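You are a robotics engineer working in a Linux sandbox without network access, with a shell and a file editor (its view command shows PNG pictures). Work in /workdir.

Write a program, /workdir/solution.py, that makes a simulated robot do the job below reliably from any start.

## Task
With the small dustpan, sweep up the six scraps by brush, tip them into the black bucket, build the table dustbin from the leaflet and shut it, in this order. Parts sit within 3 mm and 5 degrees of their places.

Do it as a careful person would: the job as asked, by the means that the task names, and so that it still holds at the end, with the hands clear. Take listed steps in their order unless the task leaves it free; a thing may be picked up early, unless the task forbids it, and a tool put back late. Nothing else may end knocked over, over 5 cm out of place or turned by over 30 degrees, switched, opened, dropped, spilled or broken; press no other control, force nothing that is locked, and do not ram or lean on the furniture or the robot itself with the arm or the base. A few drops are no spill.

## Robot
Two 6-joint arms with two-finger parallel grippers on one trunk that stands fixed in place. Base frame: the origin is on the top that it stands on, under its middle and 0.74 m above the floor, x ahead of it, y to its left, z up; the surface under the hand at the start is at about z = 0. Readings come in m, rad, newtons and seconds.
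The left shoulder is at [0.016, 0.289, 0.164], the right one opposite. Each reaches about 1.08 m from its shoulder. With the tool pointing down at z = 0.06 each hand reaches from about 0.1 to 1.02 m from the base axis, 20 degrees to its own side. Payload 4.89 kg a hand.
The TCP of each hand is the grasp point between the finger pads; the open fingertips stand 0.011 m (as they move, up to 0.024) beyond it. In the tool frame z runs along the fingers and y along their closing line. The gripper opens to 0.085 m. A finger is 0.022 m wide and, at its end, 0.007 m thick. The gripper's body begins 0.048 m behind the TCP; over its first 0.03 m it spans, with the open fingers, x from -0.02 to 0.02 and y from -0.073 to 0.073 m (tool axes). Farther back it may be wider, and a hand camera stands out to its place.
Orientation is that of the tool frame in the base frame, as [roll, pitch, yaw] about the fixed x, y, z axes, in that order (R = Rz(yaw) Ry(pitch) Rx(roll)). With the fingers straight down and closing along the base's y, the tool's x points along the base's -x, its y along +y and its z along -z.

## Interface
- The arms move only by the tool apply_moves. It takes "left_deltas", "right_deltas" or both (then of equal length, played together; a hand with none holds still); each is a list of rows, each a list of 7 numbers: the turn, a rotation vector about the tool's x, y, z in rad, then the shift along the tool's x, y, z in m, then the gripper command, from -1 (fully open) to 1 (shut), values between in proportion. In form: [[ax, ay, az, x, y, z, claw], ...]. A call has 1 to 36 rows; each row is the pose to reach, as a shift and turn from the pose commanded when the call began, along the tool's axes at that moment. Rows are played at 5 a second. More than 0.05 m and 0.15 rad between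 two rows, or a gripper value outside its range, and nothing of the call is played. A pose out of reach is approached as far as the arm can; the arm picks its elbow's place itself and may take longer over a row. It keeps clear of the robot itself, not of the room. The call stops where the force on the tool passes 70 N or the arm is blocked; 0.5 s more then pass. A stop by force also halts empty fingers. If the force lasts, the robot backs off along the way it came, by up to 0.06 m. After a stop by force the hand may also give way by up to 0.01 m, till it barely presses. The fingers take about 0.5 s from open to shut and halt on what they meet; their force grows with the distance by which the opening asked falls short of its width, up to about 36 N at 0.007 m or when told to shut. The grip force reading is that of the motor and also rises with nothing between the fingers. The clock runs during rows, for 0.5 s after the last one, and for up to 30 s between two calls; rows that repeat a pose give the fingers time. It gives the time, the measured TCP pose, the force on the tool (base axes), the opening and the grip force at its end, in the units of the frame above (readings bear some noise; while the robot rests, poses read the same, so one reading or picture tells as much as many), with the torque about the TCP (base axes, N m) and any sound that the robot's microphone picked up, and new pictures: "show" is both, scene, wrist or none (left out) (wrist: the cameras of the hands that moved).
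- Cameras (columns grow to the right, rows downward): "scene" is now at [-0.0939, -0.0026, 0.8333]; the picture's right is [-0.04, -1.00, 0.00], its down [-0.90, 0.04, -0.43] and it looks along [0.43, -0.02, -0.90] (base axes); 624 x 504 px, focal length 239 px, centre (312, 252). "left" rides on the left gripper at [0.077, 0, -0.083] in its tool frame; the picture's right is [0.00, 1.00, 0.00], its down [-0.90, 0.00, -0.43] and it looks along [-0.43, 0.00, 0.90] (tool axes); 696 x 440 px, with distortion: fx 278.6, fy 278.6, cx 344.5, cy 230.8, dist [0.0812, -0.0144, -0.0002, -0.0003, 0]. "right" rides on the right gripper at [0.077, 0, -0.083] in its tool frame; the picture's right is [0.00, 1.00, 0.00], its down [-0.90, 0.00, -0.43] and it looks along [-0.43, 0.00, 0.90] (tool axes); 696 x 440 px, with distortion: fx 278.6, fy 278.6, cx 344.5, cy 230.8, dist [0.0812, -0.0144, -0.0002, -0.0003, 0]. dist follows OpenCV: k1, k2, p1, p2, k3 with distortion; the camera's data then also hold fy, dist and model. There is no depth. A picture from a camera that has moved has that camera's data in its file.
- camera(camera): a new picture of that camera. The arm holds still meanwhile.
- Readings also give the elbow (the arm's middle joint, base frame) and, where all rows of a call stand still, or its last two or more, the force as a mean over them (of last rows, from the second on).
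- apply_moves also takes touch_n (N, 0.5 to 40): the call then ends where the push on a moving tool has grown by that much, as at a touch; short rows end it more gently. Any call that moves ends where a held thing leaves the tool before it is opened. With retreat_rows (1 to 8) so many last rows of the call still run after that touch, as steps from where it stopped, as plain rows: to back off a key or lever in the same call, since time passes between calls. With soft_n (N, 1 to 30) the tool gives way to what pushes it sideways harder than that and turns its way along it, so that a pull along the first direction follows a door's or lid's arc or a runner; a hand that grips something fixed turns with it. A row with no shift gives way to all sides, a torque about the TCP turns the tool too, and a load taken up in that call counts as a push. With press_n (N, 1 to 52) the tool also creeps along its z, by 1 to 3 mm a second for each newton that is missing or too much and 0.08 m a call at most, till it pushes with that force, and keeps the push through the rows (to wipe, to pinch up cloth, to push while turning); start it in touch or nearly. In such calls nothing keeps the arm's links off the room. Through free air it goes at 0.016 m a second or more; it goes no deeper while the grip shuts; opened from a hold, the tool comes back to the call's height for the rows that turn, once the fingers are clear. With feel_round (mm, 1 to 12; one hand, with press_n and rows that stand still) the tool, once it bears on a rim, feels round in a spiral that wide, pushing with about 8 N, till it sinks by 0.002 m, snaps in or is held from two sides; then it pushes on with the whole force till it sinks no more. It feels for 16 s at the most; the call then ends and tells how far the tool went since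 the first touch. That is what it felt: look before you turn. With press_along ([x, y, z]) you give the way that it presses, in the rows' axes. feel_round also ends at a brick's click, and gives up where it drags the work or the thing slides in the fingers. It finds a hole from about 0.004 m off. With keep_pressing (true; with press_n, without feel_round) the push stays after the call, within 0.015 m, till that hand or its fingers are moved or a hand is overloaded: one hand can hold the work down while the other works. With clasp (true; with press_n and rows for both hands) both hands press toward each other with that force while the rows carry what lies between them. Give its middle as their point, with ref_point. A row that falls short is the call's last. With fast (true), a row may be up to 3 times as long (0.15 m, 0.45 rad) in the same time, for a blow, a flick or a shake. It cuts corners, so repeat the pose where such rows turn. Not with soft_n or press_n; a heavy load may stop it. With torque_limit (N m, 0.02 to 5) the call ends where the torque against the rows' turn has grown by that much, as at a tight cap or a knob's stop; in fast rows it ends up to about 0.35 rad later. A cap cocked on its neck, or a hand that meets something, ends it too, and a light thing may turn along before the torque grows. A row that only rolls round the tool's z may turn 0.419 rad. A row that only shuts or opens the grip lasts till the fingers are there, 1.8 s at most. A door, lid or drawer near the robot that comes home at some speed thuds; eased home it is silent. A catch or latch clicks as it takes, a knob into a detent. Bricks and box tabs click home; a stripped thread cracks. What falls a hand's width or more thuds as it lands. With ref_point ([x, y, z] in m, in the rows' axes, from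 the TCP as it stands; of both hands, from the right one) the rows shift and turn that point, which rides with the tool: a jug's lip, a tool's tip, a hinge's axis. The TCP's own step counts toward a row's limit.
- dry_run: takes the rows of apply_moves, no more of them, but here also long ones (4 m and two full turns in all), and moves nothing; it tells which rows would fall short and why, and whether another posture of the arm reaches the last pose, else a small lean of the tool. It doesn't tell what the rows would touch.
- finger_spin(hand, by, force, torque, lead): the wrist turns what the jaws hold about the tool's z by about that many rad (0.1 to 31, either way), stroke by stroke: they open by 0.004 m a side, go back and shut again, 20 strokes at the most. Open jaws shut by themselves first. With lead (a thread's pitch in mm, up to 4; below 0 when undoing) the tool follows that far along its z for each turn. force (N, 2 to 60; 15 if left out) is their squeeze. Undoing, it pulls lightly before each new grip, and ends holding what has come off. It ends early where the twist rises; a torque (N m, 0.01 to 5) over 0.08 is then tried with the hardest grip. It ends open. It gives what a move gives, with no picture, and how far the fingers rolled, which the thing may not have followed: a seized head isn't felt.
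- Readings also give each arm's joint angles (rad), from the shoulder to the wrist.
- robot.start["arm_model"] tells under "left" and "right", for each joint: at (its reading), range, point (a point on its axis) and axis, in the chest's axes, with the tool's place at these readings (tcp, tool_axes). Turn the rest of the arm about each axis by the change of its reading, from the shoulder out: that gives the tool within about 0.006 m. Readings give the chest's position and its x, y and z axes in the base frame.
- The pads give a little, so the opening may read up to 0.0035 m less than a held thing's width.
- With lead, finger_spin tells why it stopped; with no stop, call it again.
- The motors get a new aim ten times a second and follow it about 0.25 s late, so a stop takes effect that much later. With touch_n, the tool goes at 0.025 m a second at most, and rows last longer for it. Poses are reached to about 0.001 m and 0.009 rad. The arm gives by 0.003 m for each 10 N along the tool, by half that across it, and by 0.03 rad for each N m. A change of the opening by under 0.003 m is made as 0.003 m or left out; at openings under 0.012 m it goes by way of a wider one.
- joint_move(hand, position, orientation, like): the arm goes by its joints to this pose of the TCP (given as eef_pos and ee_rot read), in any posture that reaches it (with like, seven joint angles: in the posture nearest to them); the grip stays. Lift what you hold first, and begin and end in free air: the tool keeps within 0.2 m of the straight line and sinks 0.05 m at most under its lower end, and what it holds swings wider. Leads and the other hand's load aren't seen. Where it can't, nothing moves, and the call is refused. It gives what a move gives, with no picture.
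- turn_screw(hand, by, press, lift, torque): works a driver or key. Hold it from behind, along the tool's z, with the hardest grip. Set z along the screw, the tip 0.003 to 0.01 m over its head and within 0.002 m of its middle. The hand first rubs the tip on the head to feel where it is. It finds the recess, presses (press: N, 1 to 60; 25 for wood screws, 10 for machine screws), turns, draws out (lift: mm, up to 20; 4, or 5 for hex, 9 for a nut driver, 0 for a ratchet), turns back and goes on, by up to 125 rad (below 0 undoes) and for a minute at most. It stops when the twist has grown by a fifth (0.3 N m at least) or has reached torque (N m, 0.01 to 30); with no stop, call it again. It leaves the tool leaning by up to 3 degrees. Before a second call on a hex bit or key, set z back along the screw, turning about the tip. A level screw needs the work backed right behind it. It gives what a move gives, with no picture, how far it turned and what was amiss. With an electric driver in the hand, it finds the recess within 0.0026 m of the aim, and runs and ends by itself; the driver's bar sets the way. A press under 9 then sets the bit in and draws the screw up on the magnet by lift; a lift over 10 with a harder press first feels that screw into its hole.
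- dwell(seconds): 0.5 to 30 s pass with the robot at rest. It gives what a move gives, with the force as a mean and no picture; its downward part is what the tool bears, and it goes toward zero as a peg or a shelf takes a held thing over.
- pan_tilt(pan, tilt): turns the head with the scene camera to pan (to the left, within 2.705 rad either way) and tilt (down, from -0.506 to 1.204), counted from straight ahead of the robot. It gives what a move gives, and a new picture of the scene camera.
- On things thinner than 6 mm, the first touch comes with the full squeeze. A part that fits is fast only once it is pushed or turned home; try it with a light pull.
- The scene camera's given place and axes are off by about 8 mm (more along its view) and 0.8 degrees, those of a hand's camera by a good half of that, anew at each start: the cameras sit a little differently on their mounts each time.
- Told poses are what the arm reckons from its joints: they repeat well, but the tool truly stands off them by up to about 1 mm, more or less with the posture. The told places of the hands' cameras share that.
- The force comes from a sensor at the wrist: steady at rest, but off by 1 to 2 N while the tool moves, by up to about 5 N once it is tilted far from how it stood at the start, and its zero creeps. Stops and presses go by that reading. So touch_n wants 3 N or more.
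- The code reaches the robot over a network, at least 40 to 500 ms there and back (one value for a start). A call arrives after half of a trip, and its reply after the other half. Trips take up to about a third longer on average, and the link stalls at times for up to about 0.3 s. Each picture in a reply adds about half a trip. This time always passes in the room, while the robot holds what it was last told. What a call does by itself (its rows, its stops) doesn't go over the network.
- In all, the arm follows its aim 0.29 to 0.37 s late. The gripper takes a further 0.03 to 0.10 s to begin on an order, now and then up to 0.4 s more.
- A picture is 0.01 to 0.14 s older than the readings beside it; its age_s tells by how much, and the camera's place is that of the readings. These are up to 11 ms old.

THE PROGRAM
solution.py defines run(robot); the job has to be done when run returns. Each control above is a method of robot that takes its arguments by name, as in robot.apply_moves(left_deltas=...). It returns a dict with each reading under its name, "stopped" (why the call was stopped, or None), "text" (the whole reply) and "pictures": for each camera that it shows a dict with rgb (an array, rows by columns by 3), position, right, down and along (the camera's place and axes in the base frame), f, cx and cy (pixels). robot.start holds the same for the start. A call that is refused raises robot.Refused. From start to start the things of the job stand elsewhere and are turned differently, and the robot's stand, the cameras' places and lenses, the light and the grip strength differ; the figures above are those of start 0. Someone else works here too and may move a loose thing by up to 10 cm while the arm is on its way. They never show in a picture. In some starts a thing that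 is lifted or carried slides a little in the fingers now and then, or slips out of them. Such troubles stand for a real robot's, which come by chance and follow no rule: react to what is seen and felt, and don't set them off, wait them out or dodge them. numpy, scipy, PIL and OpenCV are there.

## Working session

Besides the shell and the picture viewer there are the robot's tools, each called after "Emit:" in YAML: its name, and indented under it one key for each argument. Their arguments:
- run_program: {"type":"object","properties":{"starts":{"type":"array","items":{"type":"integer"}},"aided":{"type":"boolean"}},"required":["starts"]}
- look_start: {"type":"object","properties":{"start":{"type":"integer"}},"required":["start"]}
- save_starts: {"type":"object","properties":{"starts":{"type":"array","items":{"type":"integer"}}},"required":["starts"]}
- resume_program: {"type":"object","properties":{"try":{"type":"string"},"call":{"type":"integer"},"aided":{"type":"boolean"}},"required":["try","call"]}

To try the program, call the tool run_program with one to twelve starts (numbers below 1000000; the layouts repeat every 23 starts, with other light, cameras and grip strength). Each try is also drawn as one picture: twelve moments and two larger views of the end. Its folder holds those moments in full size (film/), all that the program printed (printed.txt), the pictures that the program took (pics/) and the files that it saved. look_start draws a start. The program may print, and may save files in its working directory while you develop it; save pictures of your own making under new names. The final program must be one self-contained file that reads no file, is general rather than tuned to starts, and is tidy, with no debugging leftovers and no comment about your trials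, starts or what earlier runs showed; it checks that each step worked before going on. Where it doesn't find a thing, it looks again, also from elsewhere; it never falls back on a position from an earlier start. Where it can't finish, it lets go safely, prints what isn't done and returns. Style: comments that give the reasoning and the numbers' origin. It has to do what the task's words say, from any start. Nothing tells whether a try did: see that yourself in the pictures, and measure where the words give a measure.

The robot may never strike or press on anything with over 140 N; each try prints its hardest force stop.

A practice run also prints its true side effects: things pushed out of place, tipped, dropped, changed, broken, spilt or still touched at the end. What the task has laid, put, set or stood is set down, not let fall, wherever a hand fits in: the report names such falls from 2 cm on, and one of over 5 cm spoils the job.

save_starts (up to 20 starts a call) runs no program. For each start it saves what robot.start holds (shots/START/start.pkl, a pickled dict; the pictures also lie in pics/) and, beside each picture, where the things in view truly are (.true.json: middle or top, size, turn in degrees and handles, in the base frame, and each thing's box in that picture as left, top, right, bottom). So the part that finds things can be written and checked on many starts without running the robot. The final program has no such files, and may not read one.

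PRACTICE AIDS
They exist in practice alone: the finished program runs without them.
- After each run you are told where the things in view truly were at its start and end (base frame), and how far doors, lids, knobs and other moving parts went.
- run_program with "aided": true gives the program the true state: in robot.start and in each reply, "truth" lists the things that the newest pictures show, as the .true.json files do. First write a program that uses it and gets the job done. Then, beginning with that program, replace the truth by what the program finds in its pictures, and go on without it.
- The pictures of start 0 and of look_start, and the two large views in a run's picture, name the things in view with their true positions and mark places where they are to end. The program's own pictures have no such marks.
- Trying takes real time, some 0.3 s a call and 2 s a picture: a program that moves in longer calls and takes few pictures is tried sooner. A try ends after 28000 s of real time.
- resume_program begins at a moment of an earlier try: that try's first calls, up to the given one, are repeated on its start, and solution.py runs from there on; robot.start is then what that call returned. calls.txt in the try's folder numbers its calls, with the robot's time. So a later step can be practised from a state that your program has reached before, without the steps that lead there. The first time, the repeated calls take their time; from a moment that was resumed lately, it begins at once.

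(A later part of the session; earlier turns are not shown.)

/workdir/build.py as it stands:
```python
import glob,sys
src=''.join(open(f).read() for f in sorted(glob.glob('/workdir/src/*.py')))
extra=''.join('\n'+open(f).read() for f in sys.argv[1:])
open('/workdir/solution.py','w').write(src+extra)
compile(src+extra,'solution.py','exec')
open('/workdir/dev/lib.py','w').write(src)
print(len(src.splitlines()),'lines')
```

```bash
cd /workdir && cat src/40_shapes.py src/41_parts.py src/50_sight.py
```

```text
# ---------------------------------------------------------------------------------------
# Shapes. One model of each thing serves both to keep clear of it and to find it in pictures.
# ---------------------------------------------------------------------------------------

class Prism:
    """A prism over a rounded rectangle, given in mm; with a wall it is a tube. Its role is
    "solid", "plain" (a solid whose edges are given apart) or "recess" (only its rim counts)."""

    def __init__(self, wide, deep, low, high, x=0, y=0, corner=0, wall=0, frame=np.eye(4), role="solid"):
        self.frame = frame @ shift(x * MM, y * MM, (low + high) / 2 * MM)
        self.half = np.array([wide, deep, high - low]) * MM / 2
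        self.corner, self.wall, self.role = corner * MM, wall * MM, role

    def outline(self, inset, step):
        """Points round the section, and the outward normals there."""
        radius, (a, b) = max(self.corner - inset, 0), self.half[:2] - inset
        points, normals = [], []
        for quarter in range(4):
            c, s = math.cos(quarter * math.pi / 2), math.sin(quarter * math.pi / 2)
            side = spread(2 * (b - radius), step) * 2 * (b - radius) - (b - radius)
            arc = spread(radius * math.pi / 2, step) * math.pi / 2
            normal = np.array([(1, 0)] * len(side) + [(math.cos(t), math.sin(t)) for t in arc]).reshape(-1, 2)
            centre = np.array([(a - radius, t) for t in side] + [(a - radius, b - radius)] * len(arc)).reshape(-1, 2)
            spin = np.array([[c, s, 0], [-s, c, 0]])
            points.append((centre + radius * normal) @ spin)
            normals.append(normal @ spin)
            a, b = b, a
        return np.concatenate(points), np.concatenate(normals)

    def edges(self, step):
        """Rows of a point, the edge's direction, a point that must be in free air for the
        edge to exist, and a normal if the edge is only the outline of a rounded corner."""
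        rows = []
        for inset, out in ((0, 1), (self.wall, -1))[:2 if self.wall else 1]:
            points, normals = self.outline(inset, step)
            for end in (1,) if self.role == "recess" else (1, -1):
                rim = points + end * self.half[2] * UP
                free = rim + (MM * UP if self.role == "recess" else 0.7 * MM * out * normals - 0.3 * MM * end * UP)
                rows.append(np.hstack([rim, np.cross(UP, normals), free, 0 * rim]))
        rounded = self.corner > 2 * MM
        for angle in np.arange(4, 360, 8) * DEG if rounded else np.arange(45, 360, 90) * DEG:
            normal = np.array([math.cos(angle), math.sin(angle), 0])
            foot = np.sign(normal) * (self.half - self.corner) + self.corner * normal
            for part in spread(2 * self.half[2], step) if self.role != "recess" else ():
                point = foot + (2 * part - 1) * self.half[2] * UP
                rows.append(np.concatenate([point, UP, point + 0.7 * MM * normal, normal * rounded])[None])
        rows = np.concatenate(rows).reshape(-1, 4, 3) @ self.frame[:3, :3].T
        rows[:, ::2] += self.frame[:3, 3]
        return rows


def spread(length, step):
    """Even fractions along a length, about a step apart."""
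    count = round(length / step)
    return (np.arange(count) + 0.5) / max(count, 1)


class Shape:
    """A union of prisms. Strokes are further edges, as lists of corner points in mm."""

    def __init__(self, prisms, strokes=(), step=0.004):
        solids = [prism for prism in prisms if prism.role != "recess"]
        into = inverse(np.array([prism.frame for prism in solids]))
        self.axes = into[:, :3, :3].transpose(2, 1, 0).reshape(3, -1).astype("f4")
        self.origins = into[:, :3, 3].T.astype("f4")
        self.half = np.array([prism.half for prism in solids], "f4").T
        self.corner = np.array([prism.corner for prism in solids], "f4")
        self.wall = np.array([prism.wall or 9.0 for prism in solids], "f4")
        skin = np.concatenate([apply(prism.frame, prism.outline(0, max(0.012, step))[0] + z * prism.half[2] * UP)
                               for prism in solids for z in np.linspace(-1, 1, 2 + int(prism.half[2] / 0.015))])
        rows = [prism.edges(step) for prism in prisms if prism.role != "plain"]
        for stroke in strokes:
            for a, b in itertools.pairwise(np.array(stroke, float) * MM):
                rows += [[(a + t * (b - a), (b - a) / norm(b - a), UP, 0 * UP)] for t in spread(norm(b - a), step)]
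        rows = np.concatenate(rows) if rows else np.zeros((0, 4, 3))
        self.points, self.tangents, _, self.normals = rows[self.distance(rows[:, 2]) > 0].transpose(1, 0, 2)
        self.skin = skin if len(skin) else self.points
        both = np.concatenate([self.skin, self.points])
        self.low, self.high = both.min(0), both.max(0)
        self.middle = (self.low + self.high) / 2
        self.radius = norm(both - self.middle).max() + 0.003

    def distance(self, points):
        """Signed distance of points, given in the shape's frame."""
        local = (points.astype("f4") @ self.axes).reshape(len(points), 3, len(self.wall)) + self.origins
        x, y, z = (np.abs(local) - self.half).transpose(1, 0, 2)
        across = outside(x + self.corner, y + self.corner) - self.corner
        return outside(np.maximum(across, -self.wall - across), z).min(1)


def outside(a, b):
    """Signed distance from the corner a <= 0, b <= 0."""
    return np.sqrt(np.maximum(a, 0) ** 2 + np.maximum(b, 0) ** 2) + np.minimum(np.maximum(a, b), 0)


def mirrored(stroke):
    return [stroke, [(-x, y, z) for x, y, z in stroke]]


# The parts, measured in close pictures. Each has its origin in the middle of its foot.
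PLINTH = Shape([Prism(130, 110, 0, 12, corner=20), Prism(121, 101, 12, 22, corner=16, wall=4),
                Prism(112, 80, 12, 19), Prism(30, 30, 12, 19, corner=15, role="recess")]
               + [Prism(28, 62, 12, 19, x=x, role="recess") for x in (-38, 38)])
LYING = shift(z=0.0125) @ turn(x=math.pi / 2)
ROLL = Shape([Prism(25, 25, -30, 30, corner=12.5, frame=LYING),
              Prism(25, 25, -12, 12, corner=12.5, frame=LYING)], step=0.002)
POD = Shape([Prism(28, 28, 0, 24, corner=14)], step=0.002)
SHELL = Shape([Prism(130, 110, 0, 138, corner=20, wall=2.5), Prism(137, 117, 124, 128, corner=23, wall=4),
               Prism(126, 106, 30, 34, corner=18, wall=12)], step=0.006)
BUCKET = Shape([Prism(118, 98, 0, 114, corner=14, wall=3), Prism(113, 93, 0, 3, corner=12)], step=0.006)
HOOP = Shape([Prism(128, 108, 0, 12, corner=19, wall=4)])
# The collar's hinge is on its +y side. The tenons are named after the clips that go on them,
# as the leaflet's view from above has them; a clip's +x points away from the bin.
TENONS = {"hook": flat(-0.083, 0, math.pi), "comb": flat(0.083, 0, 0), "label": flat(0, -0.073, -math.pi / 2)}
COLLAR = Shape([Prism(138, 118, 0, 26, corner=24, wall=3), Prism(136, 116, 24, 30, corner=23, wall=14)]
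               + [Prism(25, 34, 2, 5, x=-2.5, frame=frame) for frame in TENONS.values()]
               + [Prism(6, 16, 5, 17, frame=frame) for frame in TENONS.values()]
               + [Prism(12, 6, 30, 36, x=x, y=54) for x in (-36, 36)])
HINGE = shift(0, 0.054, 0.032)
LID_OPEN = 96 * DEG
LID = Shape([Prism(124, 104, -1, 2, y=-54, corner=14), Prism(40, 20, -1, 2, y=-112)], step=0.006)
COMB = Shape([Prism(14, 30, 0, 22)] + [Prism(15, 2.4, 12, 20, x=14.5, y=y) for y in np.linspace(-13.5, 13.5, 6)],
             step=0.002)
HOOK = Shape([Prism(14, 30, 0, 22)] + [Prism(17, 5, 10, 15, x=15.5, y=y) for y in (-11, 11)]
             + [Prism(4, 5, 15, 24, x=22, y=y) for y in (-11, 11)], step=0.002)
LABEL = Shape([Prism(14, 30, 0, 22), Prism(3, 42, 4, 22, x=8.5), Prism(7, 18, -1, 0, role="recess")], step=0.002)
# The dustpan's origin is the middle of its lip, and its handle points along +y.
SLOPE = shift(0, 0.055, 0.04) @ turn(x=0.56)
PAN = Shape([Prism(110, 80, 0, 3, y=60, role="plain"), Prism(110, 20, 0, 1.5, y=10, role="plain"),
             Prism(110, 3, 0, 40, y=99, role="plain"), Prism(16, 70, 26, 38, y=135, corner=2)]
            + [Prism(3, 45, 0, 40, x=x, y=77.5, role="plain") for x in (-53.5, 53.5)]
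            + [Prism(3, 52, -8, 0, x=x, y=-26, frame=SLOPE, role="plain") for x in (-53.5, 53.5)]
            + [Prism(3, 25, 0, 20, x=x, y=43, role="plain") for x in (-53.5, 53.5)],
            mirrored([(0, 0, 0), (55, 0, 0), (55, 100.5, 0), (0, 100.5, 0)])
            + mirrored([(55, 0, 5), (55, 55, 40), (55, 100.5, 40), (0, 100.5, 40)])
            + mirrored([(52, 0, 5), (52, 55, 40), (52, 97.5, 40), (0, 97.5, 40)])
            + mirrored([(0, 20, 3), (52, 20, 3), (52, 97.5, 3), (0, 97.5, 3)])
            + mirrored([(55, 100.5, 0), (55, 100.5, 40)]))
BRUSH = Shape([Prism(85, 34, 30, 54, corner=5), Prism(78, 26, 0, 30)], step=0.003)
SCRAP = Shape([Prism(22, 22, 0, 13, corner=11)])


def gripper_shape(gap):
    """What the hand's own camera sees of the fingers: the pads and the links behind them."""
    tip, face = tip_reach(gap) / MM, gap / 2 / MM
    return Shape([Prism(wide, deep, tip - back, tip - front, y=side * (face + off + deep / 2), role="plain")
                  for side in (-1, 1) for wide, deep, back, front, off in
                  ((23, 8.5, 39, -0.5, -0.3), (18, 12, 45, 4, 4), (30, 22, 70, 30, 3), (42, 50, 100, 42, 6))])


# ---------------------------------------------------------------------------------------
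# Things and pictures.
# ---------------------------------------------------------------------------------------

class Thing:
    """A shape at a pose. Riders are the things that move with it."""

    def __init__(self, name, shape, pose=None):
        self.name, self.shape, self.pose = name, shape, pose
        self.riders = []

    def group(self):
        return [self] + [thing for rider in self.riders for thing in rider.group()]

    def move(self, motion):
        for thing in self.group():
            thing.pose = motion @ thing.pose

    def put(self, pose):
        if self.pose is None:
            self.pose = np.eye(4)
        self.move(pose @ inverse(self.pose))

    def middle(self):
        return apply(self.pose, self.shape.middle)

    def distance(self, points):
        return self.shape.distance(apply(inverse(self.pose), points))


def distance_to(things, points, within):
    """Distance of points (..., xyz) from the nearest thing, exact up to the given distance."""
    flat_points = points.reshape(-1, 3)
    least = np.full(len(flat_points), within, "f4")
    for thing in things:
        local = (flat_points - thing.pose[:3, 3]) @ thing.pose[:3, :3]
        near = np.flatnonzero(((local > thing.shape.low - within) & (local < thing.shape.high + within)).all(1))
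        if len(near):
            least[near] = np.minimum(least[near], thing.shape.distance(local[near]))
    return least.reshape(points.shape[:-1])


def hidden(points, eye, things):
    """Which of the points the things hide from an eye; found by stepping along the rays."""
    length = norm(eye - points)
    rays = (eye - points) / length[:, None]
    result = np.zeros(len(points), bool)
    for thing in things:
        along = dot(thing.middle() - points, rays)
        chord = np.sqrt(np.maximum(thing.shape.radius ** 2 - dot(thing.middle() - points, thing.middle() - points) + along ** 2, 0))
        at, end = np.maximum(along - chord, 1.2 * MM), np.minimum(along + chord, length)
        start, way = apply(inverse(thing.pose), points), rays @ thing.pose[:3, :3]
        for count in range(30):
            live = np.flatnonzero((at < end) & ~result)
            if not len(live):
                break
            gap = thing.shape.distance(start[live] + at[live, None] * way[live])
            result[live] = gap < -0.05 * MM
            at[live] += np.maximum(gap, min(0.6 + 0.3 * count, 2.5) * MM)
    return result


class View:
    """A picture with its camera (x right, y down, z along) and the fingers in front of it."""

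    def __init__(self, picture, camera, fingers=None):
        self.rgb, self.camera, self.fingers = picture["rgb"], camera, [fingers] if fingers else []
        self.lens = np.array([[picture["f"], 0, picture["cx"]], [0, picture.get("fy", picture["f"]), picture["cy"]], [0, 0, 1]])
        self.bend = np.array(picture.get("dist", [0.0] * 5), float)

    def tones(self):
        """Brightness and two colour axes as logarithms, so that shade changes only the first."""
        if self.rgb is None:
            return None
        red, green, blue = cv2.split(np.log(cv2.GaussianBlur(self.rgb.astype("f4"), (0, 0), 0.7) + 12))
        return cv2.merge([(red + 2 * green + blue) / 4, red - green, (red + green) / 2 - blue])

    def pixels(self, points):
        """Where points show; those behind the camera get a place far outside the picture."""
        x, y, z = np.moveaxis((points - self.camera[:3, 3]) @ self.camera[:3, :3], -1, 0)
        x, y = x / np.maximum(z, 1e-4), y / np.maximum(z, 1e-4)
        k1, k2, p1, p2 = self.bend[:4]
        r2 = np.minimum(x * x + y * y, 3)
        gain = 1 + k1 * r2 + k2 * r2 * r2
        bent = np.stack([x * gain + 2 * p1 * x * y + p2 * (r2 + 2 * x * x), y * gain + p1 * (r2 + 2 * y * y) + 2 * p2 * x * y], -1)
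        return np.where(z[..., None] > 0.01, bent * np.diag(self.lens)[:2] + self.lens[:2, 2], -1e4)

    def inside(self, pixels, border=4):
        return ((pixels > border) & (pixels < np.array(self.rgb.shape[1::-1]) - 1 - border)).all(-1)

    def rays(self, pixels):
        """Unit directions, in the camera's frame, through these pixels."""
        plane = cv2.undistortPoints(np.asarray(pixels, float).reshape(-1, 1, 2), self.lens, self.bend)[:, 0]
        rays = np.column_stack([plane, np.ones(len(plane))])
        return rays / norm(rays)[:, None]

    def edges(self, group, others):
        """The points and directions of the group's edges that this view can see."""
        eye, points, tangents = self.camera[:3, 3], [], []
        for thing in group:
            point, normal = apply(thing.pose, thing.shape.points), thing.shape.normals @ thing.pose[:3, :3].T
            tangent = thing.shape.tangents @ thing.pose[:3, :3].T
            across = np.cross(tangent, eye - point)
            # A rounded corner makes an edge only where the ray grazes it (its lines are 8 degrees apart).
            keep = np.abs(dot(normal, eye - point)) < math.sin(4 * DEG) * norm(across)
            keep &= self.inside(self.pixels(point)) & (norm(across) > 0.25 * norm(eye - point))
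            points.append(point[keep])
            tangents.append(tangent[keep])
        points, tangents = np.concatenate(points), np.concatenate(tangents)
        seen = ~hidden(points, eye, group + [thing for thing in others if thing not in group] + self.fingers)
        return points[seen], tangents[seen]


def sample(image, pixels, order=cv2.INTER_LINEAR):
    return cv2.remap(image, pixels.astype("f4"), None, order, borderMode=cv2.BORDER_REPLICATE)


PROFILE_STEP = 0.5    # pixels between the samples across an edge
FAINT_EDGE = 0.025    # the change of tone a pixel that counts half: some four times the grain


def edge_profiles(view, points, tangents, frame, reach):
    """For each edge point: the picture's edges across it, as weighted peaks, and how many
    pixels the point goes across its edge with each of the frame's six motions."""
    pixels = view.pixels(points)
    along = view.pixels(points + 1e-4 * tangents) - pixels
    along /= norm(along)[:, None] + 1e-12
    across = along[:, ::-1] * [1, -1]
    slope = np.stack([dot(view.pixels(points + 1e-4 * axis) - pixels, across) / 1e-4 for axis in frame[:3, :3].T], 1)
    levers = np.hstack([slope, np.cross(apply(inverse(frame), points), slope)])
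    offsets = np.arange(-reach - 2, reach + 3) * PROFILE_STEP
    spots = pixels[:, None] + offsets[:, None] * across[:, None]
    tones = sum(sample(view.tones, spots + side * along[:, None], cv2.INTER_CUBIC) for side in (-1.2, 0, 1.2)) / 3
    change = norm(tones[:, 2:] - tones[:, :-2])
    before, here, after = change[:, :-2], change[:, 1:-1], change[:, 2:]
    weights = np.where((here > before) & (here >= after), here ** 2 / (here ** 2 + FAINT_EDGE ** 2), 0)
    places = offsets[2:-2] + PROFILE_STEP * np.clip((after - before) / (2 * (2 * here - before - after) + 1e-9), -0.5, 0.5)
    return weights, places, levers


def best_motion(weights, places, levers, doubt, search):
    """The motion, in units of doubt, that lays the most edge points on edges of the picture:
    first by drawing many and narrowing down on the best, then by least squares."""
    levers, reach, rows = levers * doubt, weights.shape[1] // 2, np.arange(len(weights))
    motion, scatter = np.zeros(6), np.eye(6)
    for _ in range(6 if search else 0):
        blur = np.clip(0.3 * np.sqrt(np.mean(dot(levers @ scatter, levers @ scatter))), 0.6, 3.0)
        bell = -0.5 * (np.arange(-int(4 * blur), int(4 * blur) + 1)[None] * PROFILE_STEP / blur) ** 2
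        worth = np.exp(ndimage.grey_dilation(np.log(weights + 1e-3), structure=bell, mode="nearest"))
        worth -= worth.mean(1, keepdims=True)
        worth[:, [0, -1]] = 0
        drawn = motion + RANDOM.standard_normal((400, 6)) @ scatter.T
        drawn[0] = motion
        some = rows[::1 + len(rows) // 500]
        column = np.clip(np.rint(drawn @ levers[some].T / PROFILE_STEP).astype(int) + reach, 0, 2 * reach)
        order = np.argsort(0.003 * dot(drawn, drawn) - worth[some, column].mean(1))
        motion, elite = drawn[order[0]], drawn[order[:30]] - drawn[order[0]]
        scatter = np.linalg.cholesky(elite.T @ elite / len(elite) + 1e-6 * np.eye(6))
    for blur in (1.0, 0.8, 0.7, 0.6, 0.6):
        misses = places - (levers @ motion)[:, None]
        support = weights * np.exp(-0.5 * (misses / blur) ** 2)
        nearest = support.argmax(1)
        weight, miss = support[rows, nearest], misses[rows, nearest]
        # Neighbouring points err alike, so that ten of them count as one reading good to 0.5 px.
        normal = 0.4 * levers.T @ (weight[:, None] * levers) + np.eye(6)
        motion = motion + np.linalg.solve(normal, 0.4 * levers.T @ (weight * miss) - motion)
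    return motion * doubt, weight


def fit(thing, views, others, doubt, frame=None, rounds=3):
    """Moves a thing, with its riders, to where its edges lie on those of the pictures. The doubt
    tells how far off it may be along and about the frame's axes (upright at its middle, if
    none is given). Returns the share of its visible edges that were met, and their count."""
    frame = shift(*thing.middle()) if frame is None else frame
    doubt, share, count = np.array(doubt, float), 0.0, 0
    for number in range(rounds):
        seen = [(view, *view.edges(thing.group(), others)) for view in views]
        seen = [entry for entry in seen if len(entry[1]) > 5]
        if not seen:
            return 0.0, 0
        nearest = min(norm(view.camera[:3, 3] - points).min() for view, points, _ in seen)
        swing_px = 280 / nearest * (doubt[:3].max() + thing.shape.radius * doubt[3:].max())
        reach = int(np.clip(2 * swing_px, 4, 40) / PROFILE_STEP)
        found = [edge_profiles(view, points, tangents, frame, reach) for view, points, tangents in seen]
        motion, weight = best_motion(*(np.concatenate(part) for part in zip(*found)), doubt, search=number < 2)
        thing.move(frame @ nudge(motion) @ inverse(frame))
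        frame = frame @ nudge(motion)
        doubt, share, count = doubt * 0.4, weight.mean(), len(weight)
    return share, count
```

```bash
cd /workdir && cat dev/ov.py dev/t1.py dev/siftcal.py dev/x_lab.py dev/x_survey.py dev/meas.py dev/show.py
```

```text
import sys,pickle,glob,time
sys.path.insert(0,'/workdir/dev')
from lib import *
import lib
from mont import mont
from siftcal import campose
CAL=pickle.load(open('/workdir/dev/cal0.pkl','rb'))
def mkview(p,d,gap=0.085):
    C=campose(p); return View(p,C@nudge(d),Thing('f',gripper_shape(gap),C@inverse(mount_as_told())))
s=pickle.load(open('/workdir/runs/005_start0/shots.pkl','rb'))
V5=[mkview(x[2]['pictures'][x[1]],CAL[x[1]]) for x in s]
def load(run): return [mkview(x[2],CAL[x[1]]) if x[1]!='scene' else None for x in pickle.load(open(f'/workdir/runs/{run}/shots.pkl','rb'))]
def overlay(v,things,others=(),size=(460,340),pad=1.15,at=None):
    P,T=v.edges([t for th in things for t in th.group()],list(others)); uv=v.pixels(P)
    al=v.pixels(np.concatenate([apply(t.pose,t.shape.points) for t in (at or things)[0].group()])); al=np.clip(al,0,[696,440])
    c=(al.min(0)+al.max(0))/2; k=min(np.array(size)/(np.ptp(al,axis=0)+6)/pad)
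    k=min(k,12)
    M=np.array([[-k,0,size[0]/2+k*c[0]],[0,-k,size[1]/2+k*c[1]]])
    im=cv2.warpAffine(v.rgb,M,size,flags=cv2.INTER_CUBIC); im=(255*np.clip(im/255*1.2,0,1)**0.7).astype(np.uint8)
    for q in uv@M[:,:2].T+M[:,2]: cv2.circle(im,(int(q[0]*16),int(q[1]*16)),14,(255,0,255),-1,cv2.LINE_AA,4)
    return im
from ov import *
V10=load('010_start0'); S=[mkview(x[1],CAL[x[0]]) for x in pickle.load(open('runs/008_start0/survey.pkl','rb'))[1:]]
col=Thing('collar',COLLAR,flat(0.502,0.404,39.5*DEG)@shift(0,0.0125)); lid=Thing('lid',LID,col.pose@HINGE@turn(x=-LID_OPEN)); col.riders=[lid]
SETS={'plinth':(Thing('p',PLINTH,flat(0.195,-0.018,5*DEG)),[V5[9],V5[10],V5[11],V10[0]]),
'shell':(Thing('s',SHELL,flat(0.146,0.156,50*DEG)),[V10[1],S[11],S[8],S[9]]),
'collar':(col,[V5[8],V10[5],V10[6],V5[7]]),
'pan':(Thing('s',PAN,flat(0.251,-0.421,37*DEG)@shift(0,-0.0855)),[V5[26],V5[25],V10[4],V5[27]]),
'brush':(Thing('s',BRUSH,flat(0.435,-0.292,-10*DEG)),[V10[2],V10[3],V5[25],V5[20]]),
'comb':(Thing('s',COMB,flat(0.453,-0.117,1*DEG)@shift(-0.0075)),V5[14:18]),
'hook':(Thing('s',HOOK,flat(0.458,-0.225,0)@shift(-0.0085)),[V5[18],V5[20],V10[2],V10[3]]),
'label':(Thing('s',LABEL,flat(0.443,-0.381,101*DEG,0.0105)@turn(y=math.pi/2)@shift(0,0,-0.011)),[V5[22],V5[23],V5[24],V10[2]]),
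'bucket':(Thing('s',BUCKET,flat(0.264,0.343,2*DEG)),[V5[3],V5[4],S[6],S[11]]),
'hoop':(Thing('s',HOOP,flat(0.444,0.058,96*DEG)),[V5[12],V5[13],S[3],S[4]]),
'roll':(Thing('s',ROLL,flat(0.451,-0.056,103*DEG)),V5[14:18]),
'pod':(Thing('s',POD,flat(0.357,0.184,0)),[V5[13],V5[8],S[11],S[5]]),
}
if __name__=='__main__':
    ims=[]
    for n in sys.argv[1:]:
        t,vs=SETS[n]; p0=t.pose.copy(); t0=time.time(); q=fit(t,vs,[],[.002,.002,0,0,0,.03]); print(n,q,np.round((t.pose-p0)[:3,3]*1000,1),round(yaw_of(t.pose@inverse(p0))/DEG,1),round(time.time()-t0,2))
        ims+=[overlay(v,[t]) for v in vs]
    mont(ims,4,'pics/t.png')
import sys,pickle,itertools
sys.path.insert(0,'/workdir/dev')
from lib import *
K=np.array([[278.6,0,344.5],[0,278.6,230.8],[0,0,1]]);D=np.array([0.0812,-0.0144,-0.0002,-0.0003,0])
def campose(p):
    T=np.eye(4);T[:3,:3]=np.stack([p['right'],p['down'],p['along']],1);T[:3,3]=p['position']
    u,s,vt=np.linalg.svd(T[:3,:3]);T[:3,:3]=u@vt
    return T
def feats(p):
    g=cv2.cvtColor(p['rgb'],cv2.COLOR_RGB2GRAY); g=cv2.resize(g,None,fx=2,fy=2,interpolation=cv2.INTER_CUBIC)
    m=np.full(g.shape,255,np.uint8); m[560:,:520]=0; m[560:,830:]=0
    k,d=cv2.SIFT_create(contrastThreshold=0.01,enable_precise_upscale=True).detectAndCompute(g,m)
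    uv=(np.array([x.pt for x in k])+0.5)/2-0.5
    n=cv2.undistortPoints(uv[:,None],K,D)[:,0]; r=np.c_[n,np.ones(len(n))]
    d=np.sqrt(d/d.sum(1,keepdims=True))
    return r/norm(r)[:,None],d
def calib(pics,verbose=False):
    T=[campose(p) for p in pics]; F=[feats(p) for p in pics]; M=[]
    for i,j in itertools.combinations(range(len(pics)),2):
        if norm(T[i][:3,3]-T[j][:3,3])<0.02: continue
        S=F[i][1]@F[j][1].T; o=np.argsort(-S,1)[:,:2]; a=np.arange(len(S))
        d1=np.sqrt(2-2*S[a,o[:,0]]+1e-6);d2=np.sqrt(2-2*S[a,o[:,1]]+1e-6)
        ok=(d1<0.8*d2)&(S.argmax(0)[o[:,0]]==a)
        M+=[(i,j,*F[i][0][x],*F[j][0][o[x,0]]) for x in a[ok]]
    M=np.array(M); T=np.array(T)
    def res(d,M,full=False):
        C=T@nudge(d); I=M[:,0].astype(int);J=M[:,1].astype(int)
        a=np.einsum('nij,nj->ni',C[I,:3,:3],M[:,2:5]);b=np.einsum('nij,nj->ni',C[J,:3,:3],M[:,5:8])
        t=C[J,:3,3]-C[I,:3,3]; n=np.cross(a,b); s=norm(n)+1e-9
        la=dot(np.cross(t,b),n)/s**2; lb=dot(np.cross(t,a),n)/s**2
        e=dot(t,n)/np.sqrt(dot(np.cross(t,a),np.cross(t,a))+dot(np.cross(t,b),np.cross(t,b)))*278
        if full: return e,la,lb,C[I,:3,3]+a*la[:,None]
        return e
    e,la,lb,X=res(np.zeros(6),M,True); M=M[(abs(e)<10)&(la>0.08)&(lb>0.08)&(la<1)&(X[:,2]>-0.02)&(X[:,2]<0.28)]
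    d=np.zeros(6)
    for s in (3,1,0.5,0.3):
        r=optimize.least_squares(lambda d:np.r_[res(d,M),d/np.r_[[0.005]*3,[0.008]*3]*0.1],d,loss='cauchy',f_scale=s,x_scale=1e-3); d=r.x
    e=res(d,M); cov=np.linalg.inv(r.jac.T@r.jac)*0.3**2
    if verbose: print(len(M),(abs(e)<0.6).sum(),'d',np.round(d*1000,1),'sd',np.round(np.sqrt(np.diag(cov))*1000,2))
    return d
if __name__=='__main__':
    out={}
    s=pickle.load(open('runs/008_start0/survey.pkl','rb'))
    c=pickle.load(open('runs/005_start0/shots.pkl','rb'))
    for h in HANDS:
        A=[x[1] for x in s if x[0]==h];B=[x[2]['pictures'][h] for x in c if x[1]==h]
        calib(A,1);calib(B,1);out[h]=calib(A+B,1)
    pickle.dump(out,open('dev/cal0.pkl','wb'))

import pickle,os,re
LOG=open('log.txt','w')
def log(*a):
    print(*[np.round(x,4).tolist() if isinstance(x,(np.ndarray,float,np.floating)) else x for x in a],file=LOG,flush=True)
def camera_at(x,y,z,heading,pitch):
    return flat(x,y,heading*DEG,z) @ turn(y=CAMERA_LEAN-pitch*DEG) @ DOWN @ shift(-0.077,0,0.083)
def camera_on(p,dist,heading,pitch):
    d=np.array([math.cos(heading*DEG)*math.sin(pitch*DEG),math.sin(heading*DEG)*math.sin(pitch*DEG),-math.cos(pitch*DEG)])
    return camera_at(*(np.array(p)-dist*d),heading,pitch)
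PARK={'right':shift(0.42,-0.40,0.38)@DOWN,'left':shift(0.45,0.30,0.38)@DOWN}
class Lab(Rig):
    def __init__(s,robot):
        super().__init__(robot); s.shots=[]; s.n=0
    def note(s,reply):
        s.n+=1
        for l in reply['text'].splitlines():
            if not re.match(r'(t:|stops so|left_|right_|chest|head|(left|right) joints)',l) and 'as much as was asked' not in l: log('   TEXT',s.n,l[:400])
        return super().note(reply)
    def go(s,h,T,pace=1.0):
        for w in (0,1,-1):
            P=swing(h,s.aim[h],T,w); q,r=joints(h,P)
            if r.min()>0 and np.abs(np.diff(q[:,5])).max()<1: break
        else:
            log('no path',h,T[:3,3],joints(h,T[None])[0][0]); return False
        st=s.follow(h,P,pace)
        if st: log(h,st)
        return True
    def up(s,h,z,pace=1.0):
        a=s.aim[h].copy()
        if a[2,3]<z: a[2,3]=z; s.glide(h,a,pace)
    def fly(s,h,T,z=0.25,stop=0.0):
        s.up(h,z); b=T.copy(); b[2,3]=max(z,T[2,3])
        if not s.go(h,b): return False
        st=s.glide(h,shift(z=stop)@T,0.7)
        if st: log('fly',st)
        return True
    def shot(s,c,tag=''):
        r=s.robot.camera(camera=c); s.n+=1; s.truth=r.get('truth')
        s.shots.append((tag,c,r['pictures'][c],r.get('truth'),{h:s.pose(h) for h in HANDS}))
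        pickle.dump(s.shots,open('shots.pkl','wb')); return s.truth
    def tr(s,*names):
        for t in s.truth or []:
            if any(n in t['name'] for n in names): log('   truth',t['name'],t['centre'],t.get('yaw'),t.get('tilt'),t.get('foot_top_z'),t.get('angle','') if 'yaw' in t else t)
    def say(s,h,tag):
        log(s.n,tag,'p',s.pose(h)[:3,3],'gap',s.gap(h),'gf',s.reading[h+'_finger_force'],'F',s.force(h),'T',np.array(s.reading[h+'_torque']))
    def lower(s,h,T,n=4,tag='lower'):
        st=s.play(h,line(s.aim[h],T,0.004),touch_n=n); s.say(h,tag+' '+str(st)); return st
    def best(s,h,T):
        c=[T,T@turn(z=math.pi)]; r=[math.pi-abs(joints(h,x[None])[0][0,5]) for x in c]
        return c[int(np.argmax(r))]
    def press(s,h,n,rows=8,**o):
        r=s.robot.apply_moves(**{h+'_deltas':s.rows(h,[s.aim[h]]*rows)},press_n=n,**o); s.note(r); s.aim[h]=s.pose(h); s.say(h,'press %d %s'%(n,r['stopped']))
        ex=[l for l in r['text'].splitlines() if not l.startswith(('t:','left','right','chest','head','stops so'))]
        if ex: log('   extra',ex)
        return r
    def resume(s):
        for h in HANDS: s.claw[h]=1.0 if s.reading[h+'_finger_force']>15 else float(np.clip(1-2*s.gap(h)/FULL_GAP,-1,1))
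    def press2(s,n,rows=8,**o):
        r=s.robot.apply_moves(**{h+'_deltas':s.rows(h,[s.aim[h]]*rows) for h in HANDS},press_n=n,**o); s.note(r)
        for h in HANDS: s.aim[h]=s.pose(h); s.say(h,'press2 %d %s'%(n,r['stopped']))
        ex=[l for l in r['text'].splitlines() if not l.startswith(('t:','left','right','chest','head','stops so'))]
        if ex: log('   extra',ex,[k for k in r if not k.startswith(('left','right','chest','head'))])
        return r
    def play(s,h,poses,**o):
        st=super().play(h,poses,**o)
        d,a=apart(s.pose(h),s.aim[h])
        if d>0.008 or a>0.05: log('SHORT',h,d,a); s.aim[h]=s.pose(h)
        return st
import pickle
def camera_at(x,y,z,heading,pitch):
    return flat(x,y,heading*DEG,z) @ turn(y=CAMERA_LEAN-pitch*DEG) @ DOWN @ shift(-0.077,0,0.083)
VIEWS={'right':[(0.30,-0.36,0.42,0,10),(0.36,-0.10,0.40,0,45),(0.36,-0.20,0.42,80,20),(0.42,-0.08,0.42,160,15),(0.30,0.05,0.40,-80,20),(0.22,-0.12,0.36,0,5)],
       'left':[(0.32,0.24,0.42,0,10),(0.36,0.10,0.40,0,45),(0.36,0.20,0.42,-80,20),(0.42,0.12,0.42,-160,15),(0.32,0.14,0.42,80,25),(0.22,0.08,0.40,0,5)]}
PARK={'right':shift(0.42,-0.40,0.38)@DOWN,'left':shift(0.45,0.27,0.38)@DOWN}
def go(rig,h,T):
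    best=None
    for w in (0,1,-1):
        P=swing(h,rig.aim[h],T,w); q,r=joints(h,P)
        if r.min()>0 and np.abs(np.diff(q[:,5])).max()<1: best=P;break
    if best is None: print('no path',h,T[:3,3]); return
    st=rig.follow(h,best)
    if st: print(h,st,np.round(apart(rig.pose(h),T),4),np.round(q[-1],2))
def run(robot):
    rig=Rig(robot); out=[]
    for h in HANDS:
        a=rig.aim[h].copy(); a[2,3]=max(a[2,3],0.34); rig.glide(h,a)
    for h in HANDS: go(rig,h,PARK[h])
    def shot(c):
        r=robot.camera(camera=c); out.append((c,r['pictures'][c],r.get('truth'),dict(rig.reading,pictures=None,truth=None)))
    shot('scene')
    for h in ('right','left'):
        for v in VIEWS[h]:
            go(rig,h,camera_at(*v)); shot(h)
        go(rig,h,PARK[h])
    pickle.dump(out,open('survey.pkl','wb'))
import sys,pickle
sys.path.insert(0,'/workdir/dev')
from siftcal import *
from mont import mont
CAL=pickle.load(open('/workdir/dev/cal0.pkl','rb'))
def proj(C,X):
    d=apply(inverse(C),X); x=d[...,0]/d[...,2];y=d[...,1]/d[...,2]
    k1,k2,p1,p2,_=D; r2=np.minimum(x*x+y*y,3); g=1+k1*r2+k2*r2*r2
    return np.stack([278.6*(x*g+2*p1*x*y+p2*(r2+2*x*x))+344.5,278.6*(y*g+p1*(r2+2*y*y)+2*p2*x*y)+230.8],-1)
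def plane(rgb,C,F,hx,hy,res,grid=0.01,gain=1.3):
    "view of the xy plane of frame F; x right, y up"
    xs=np.arange(-hx,hx+1e-9,res);ys=np.arange(hy,-hy-1e-9,-res)
    X=apply(F,np.stack(np.broadcast_arrays(xs[None,:],ys[:,None],0.),-1))
    uv=proj(C,X).astype('f4'); im=cv2.remap(rgb,uv[...,0],uv[...,1],cv2.INTER_CUBIC)
    im=np.clip(255*(im/255*gain)**0.8,0,255).astype(np.uint8); o=im.copy()
    for g in np.arange(-0.2,0.2,grid):
        c=(255,0,0) if abs(g)<1e-6 else (0,255,255)
        x=int(round((g+hx)/res));y=int(round((hy-g)/res))
        cv2.line(o,(x,0),(x,o.shape[0]),c,1);cv2.line(o,(0,y),(o.shape[1],y),c,1)
    return cv2.addWeighted(im,0.8,o,0.2,0)
s=pickle.load(open('/workdir/runs/005_start0/shots.pkl','rb'))
V=[(x[2]['pictures'][x[1]]['rgb'],campose(x[2]['pictures'][x[1]])@nudge(CAL[x[1]])) for x in s]
import sys,pickle
sys.path.insert(0,'/workdir/dev')
from mont import *
s=pickle.load(open(f'/workdir/runs/{sys.argv[1]}/shots.pkl','rb'))
if len(sys.argv)==2: print([(i,x[0]) for i,x in enumerate(s)]); sys.exit()
idx=eval(sys.argv[2]); sc=float(sys.argv[3]) if len(sys.argv)>3 else 1; cols=int(sys.argv[4]) if len(sys.argv)>4 else 3
crop=eval(sys.argv[5]) if len(sys.argv)>5 else (40,400,125,565)
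ims=[]
for i in idx:
    im=s[i][2]['rgb']; im=cv2.resize(im,(696,440)) if im.shape[0]!=440 else im
    im=np.ascontiguousarray(im[crop[0]:crop[1],crop[2]:crop[3]][::-1,::-1]); im=(255*np.clip(im/255*1.15,0,1)**0.8).astype(np.uint8)
    cv2.putText(im,f'{i} {s[i][0]}',(4,14),0,0.45,(255,255,0)); ims.append(im)
mont(ims,cols,'/workdir/pics/t.png',sc)
```

View /workdir/start0/pics/000_scene.png

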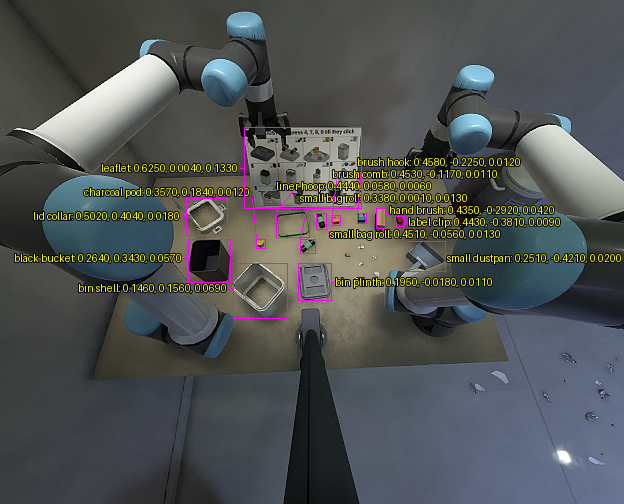

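```bash
cd /workdir && python3 build.py && python3 dev/t1.py brush comb hook label && cp pics/t.png pics/t1.png && python3 dev/t1.py bucket hoop roll pod
```

```text
656 lines
brush (np.float64(0.29235096464925725), 607) [2.6 0.4 0. ] 1.3 0.07
comb (np.float64(0.510775019158218), 832) [-0.2  0.2  0. ] -0.5 0.07
hook (np.float64(0.46051770767646505), 636) [-0.3  0.1  0. ] -0.2 0.04
label (np.float64(0.5292449486093722), 429) [-0.2  0.1  0. ] -0.6 0.05
bucket (np.float64(0.556731894268282), 675) [ 0.7 -0.5  0. ] -0.1 0.07
hoop (np.float64(0.5845511048805625), 1281) [0.3 0.8 0. ] -0.5 0.08
roll (np.float64(0.4507871948591992), 654) [-0.3  0.5  0. ] -0.5 0.07
pod (np.float64(0.5339143836577425), 360) [ 0.3 -0.6  0. ] 0.1 0.05
```

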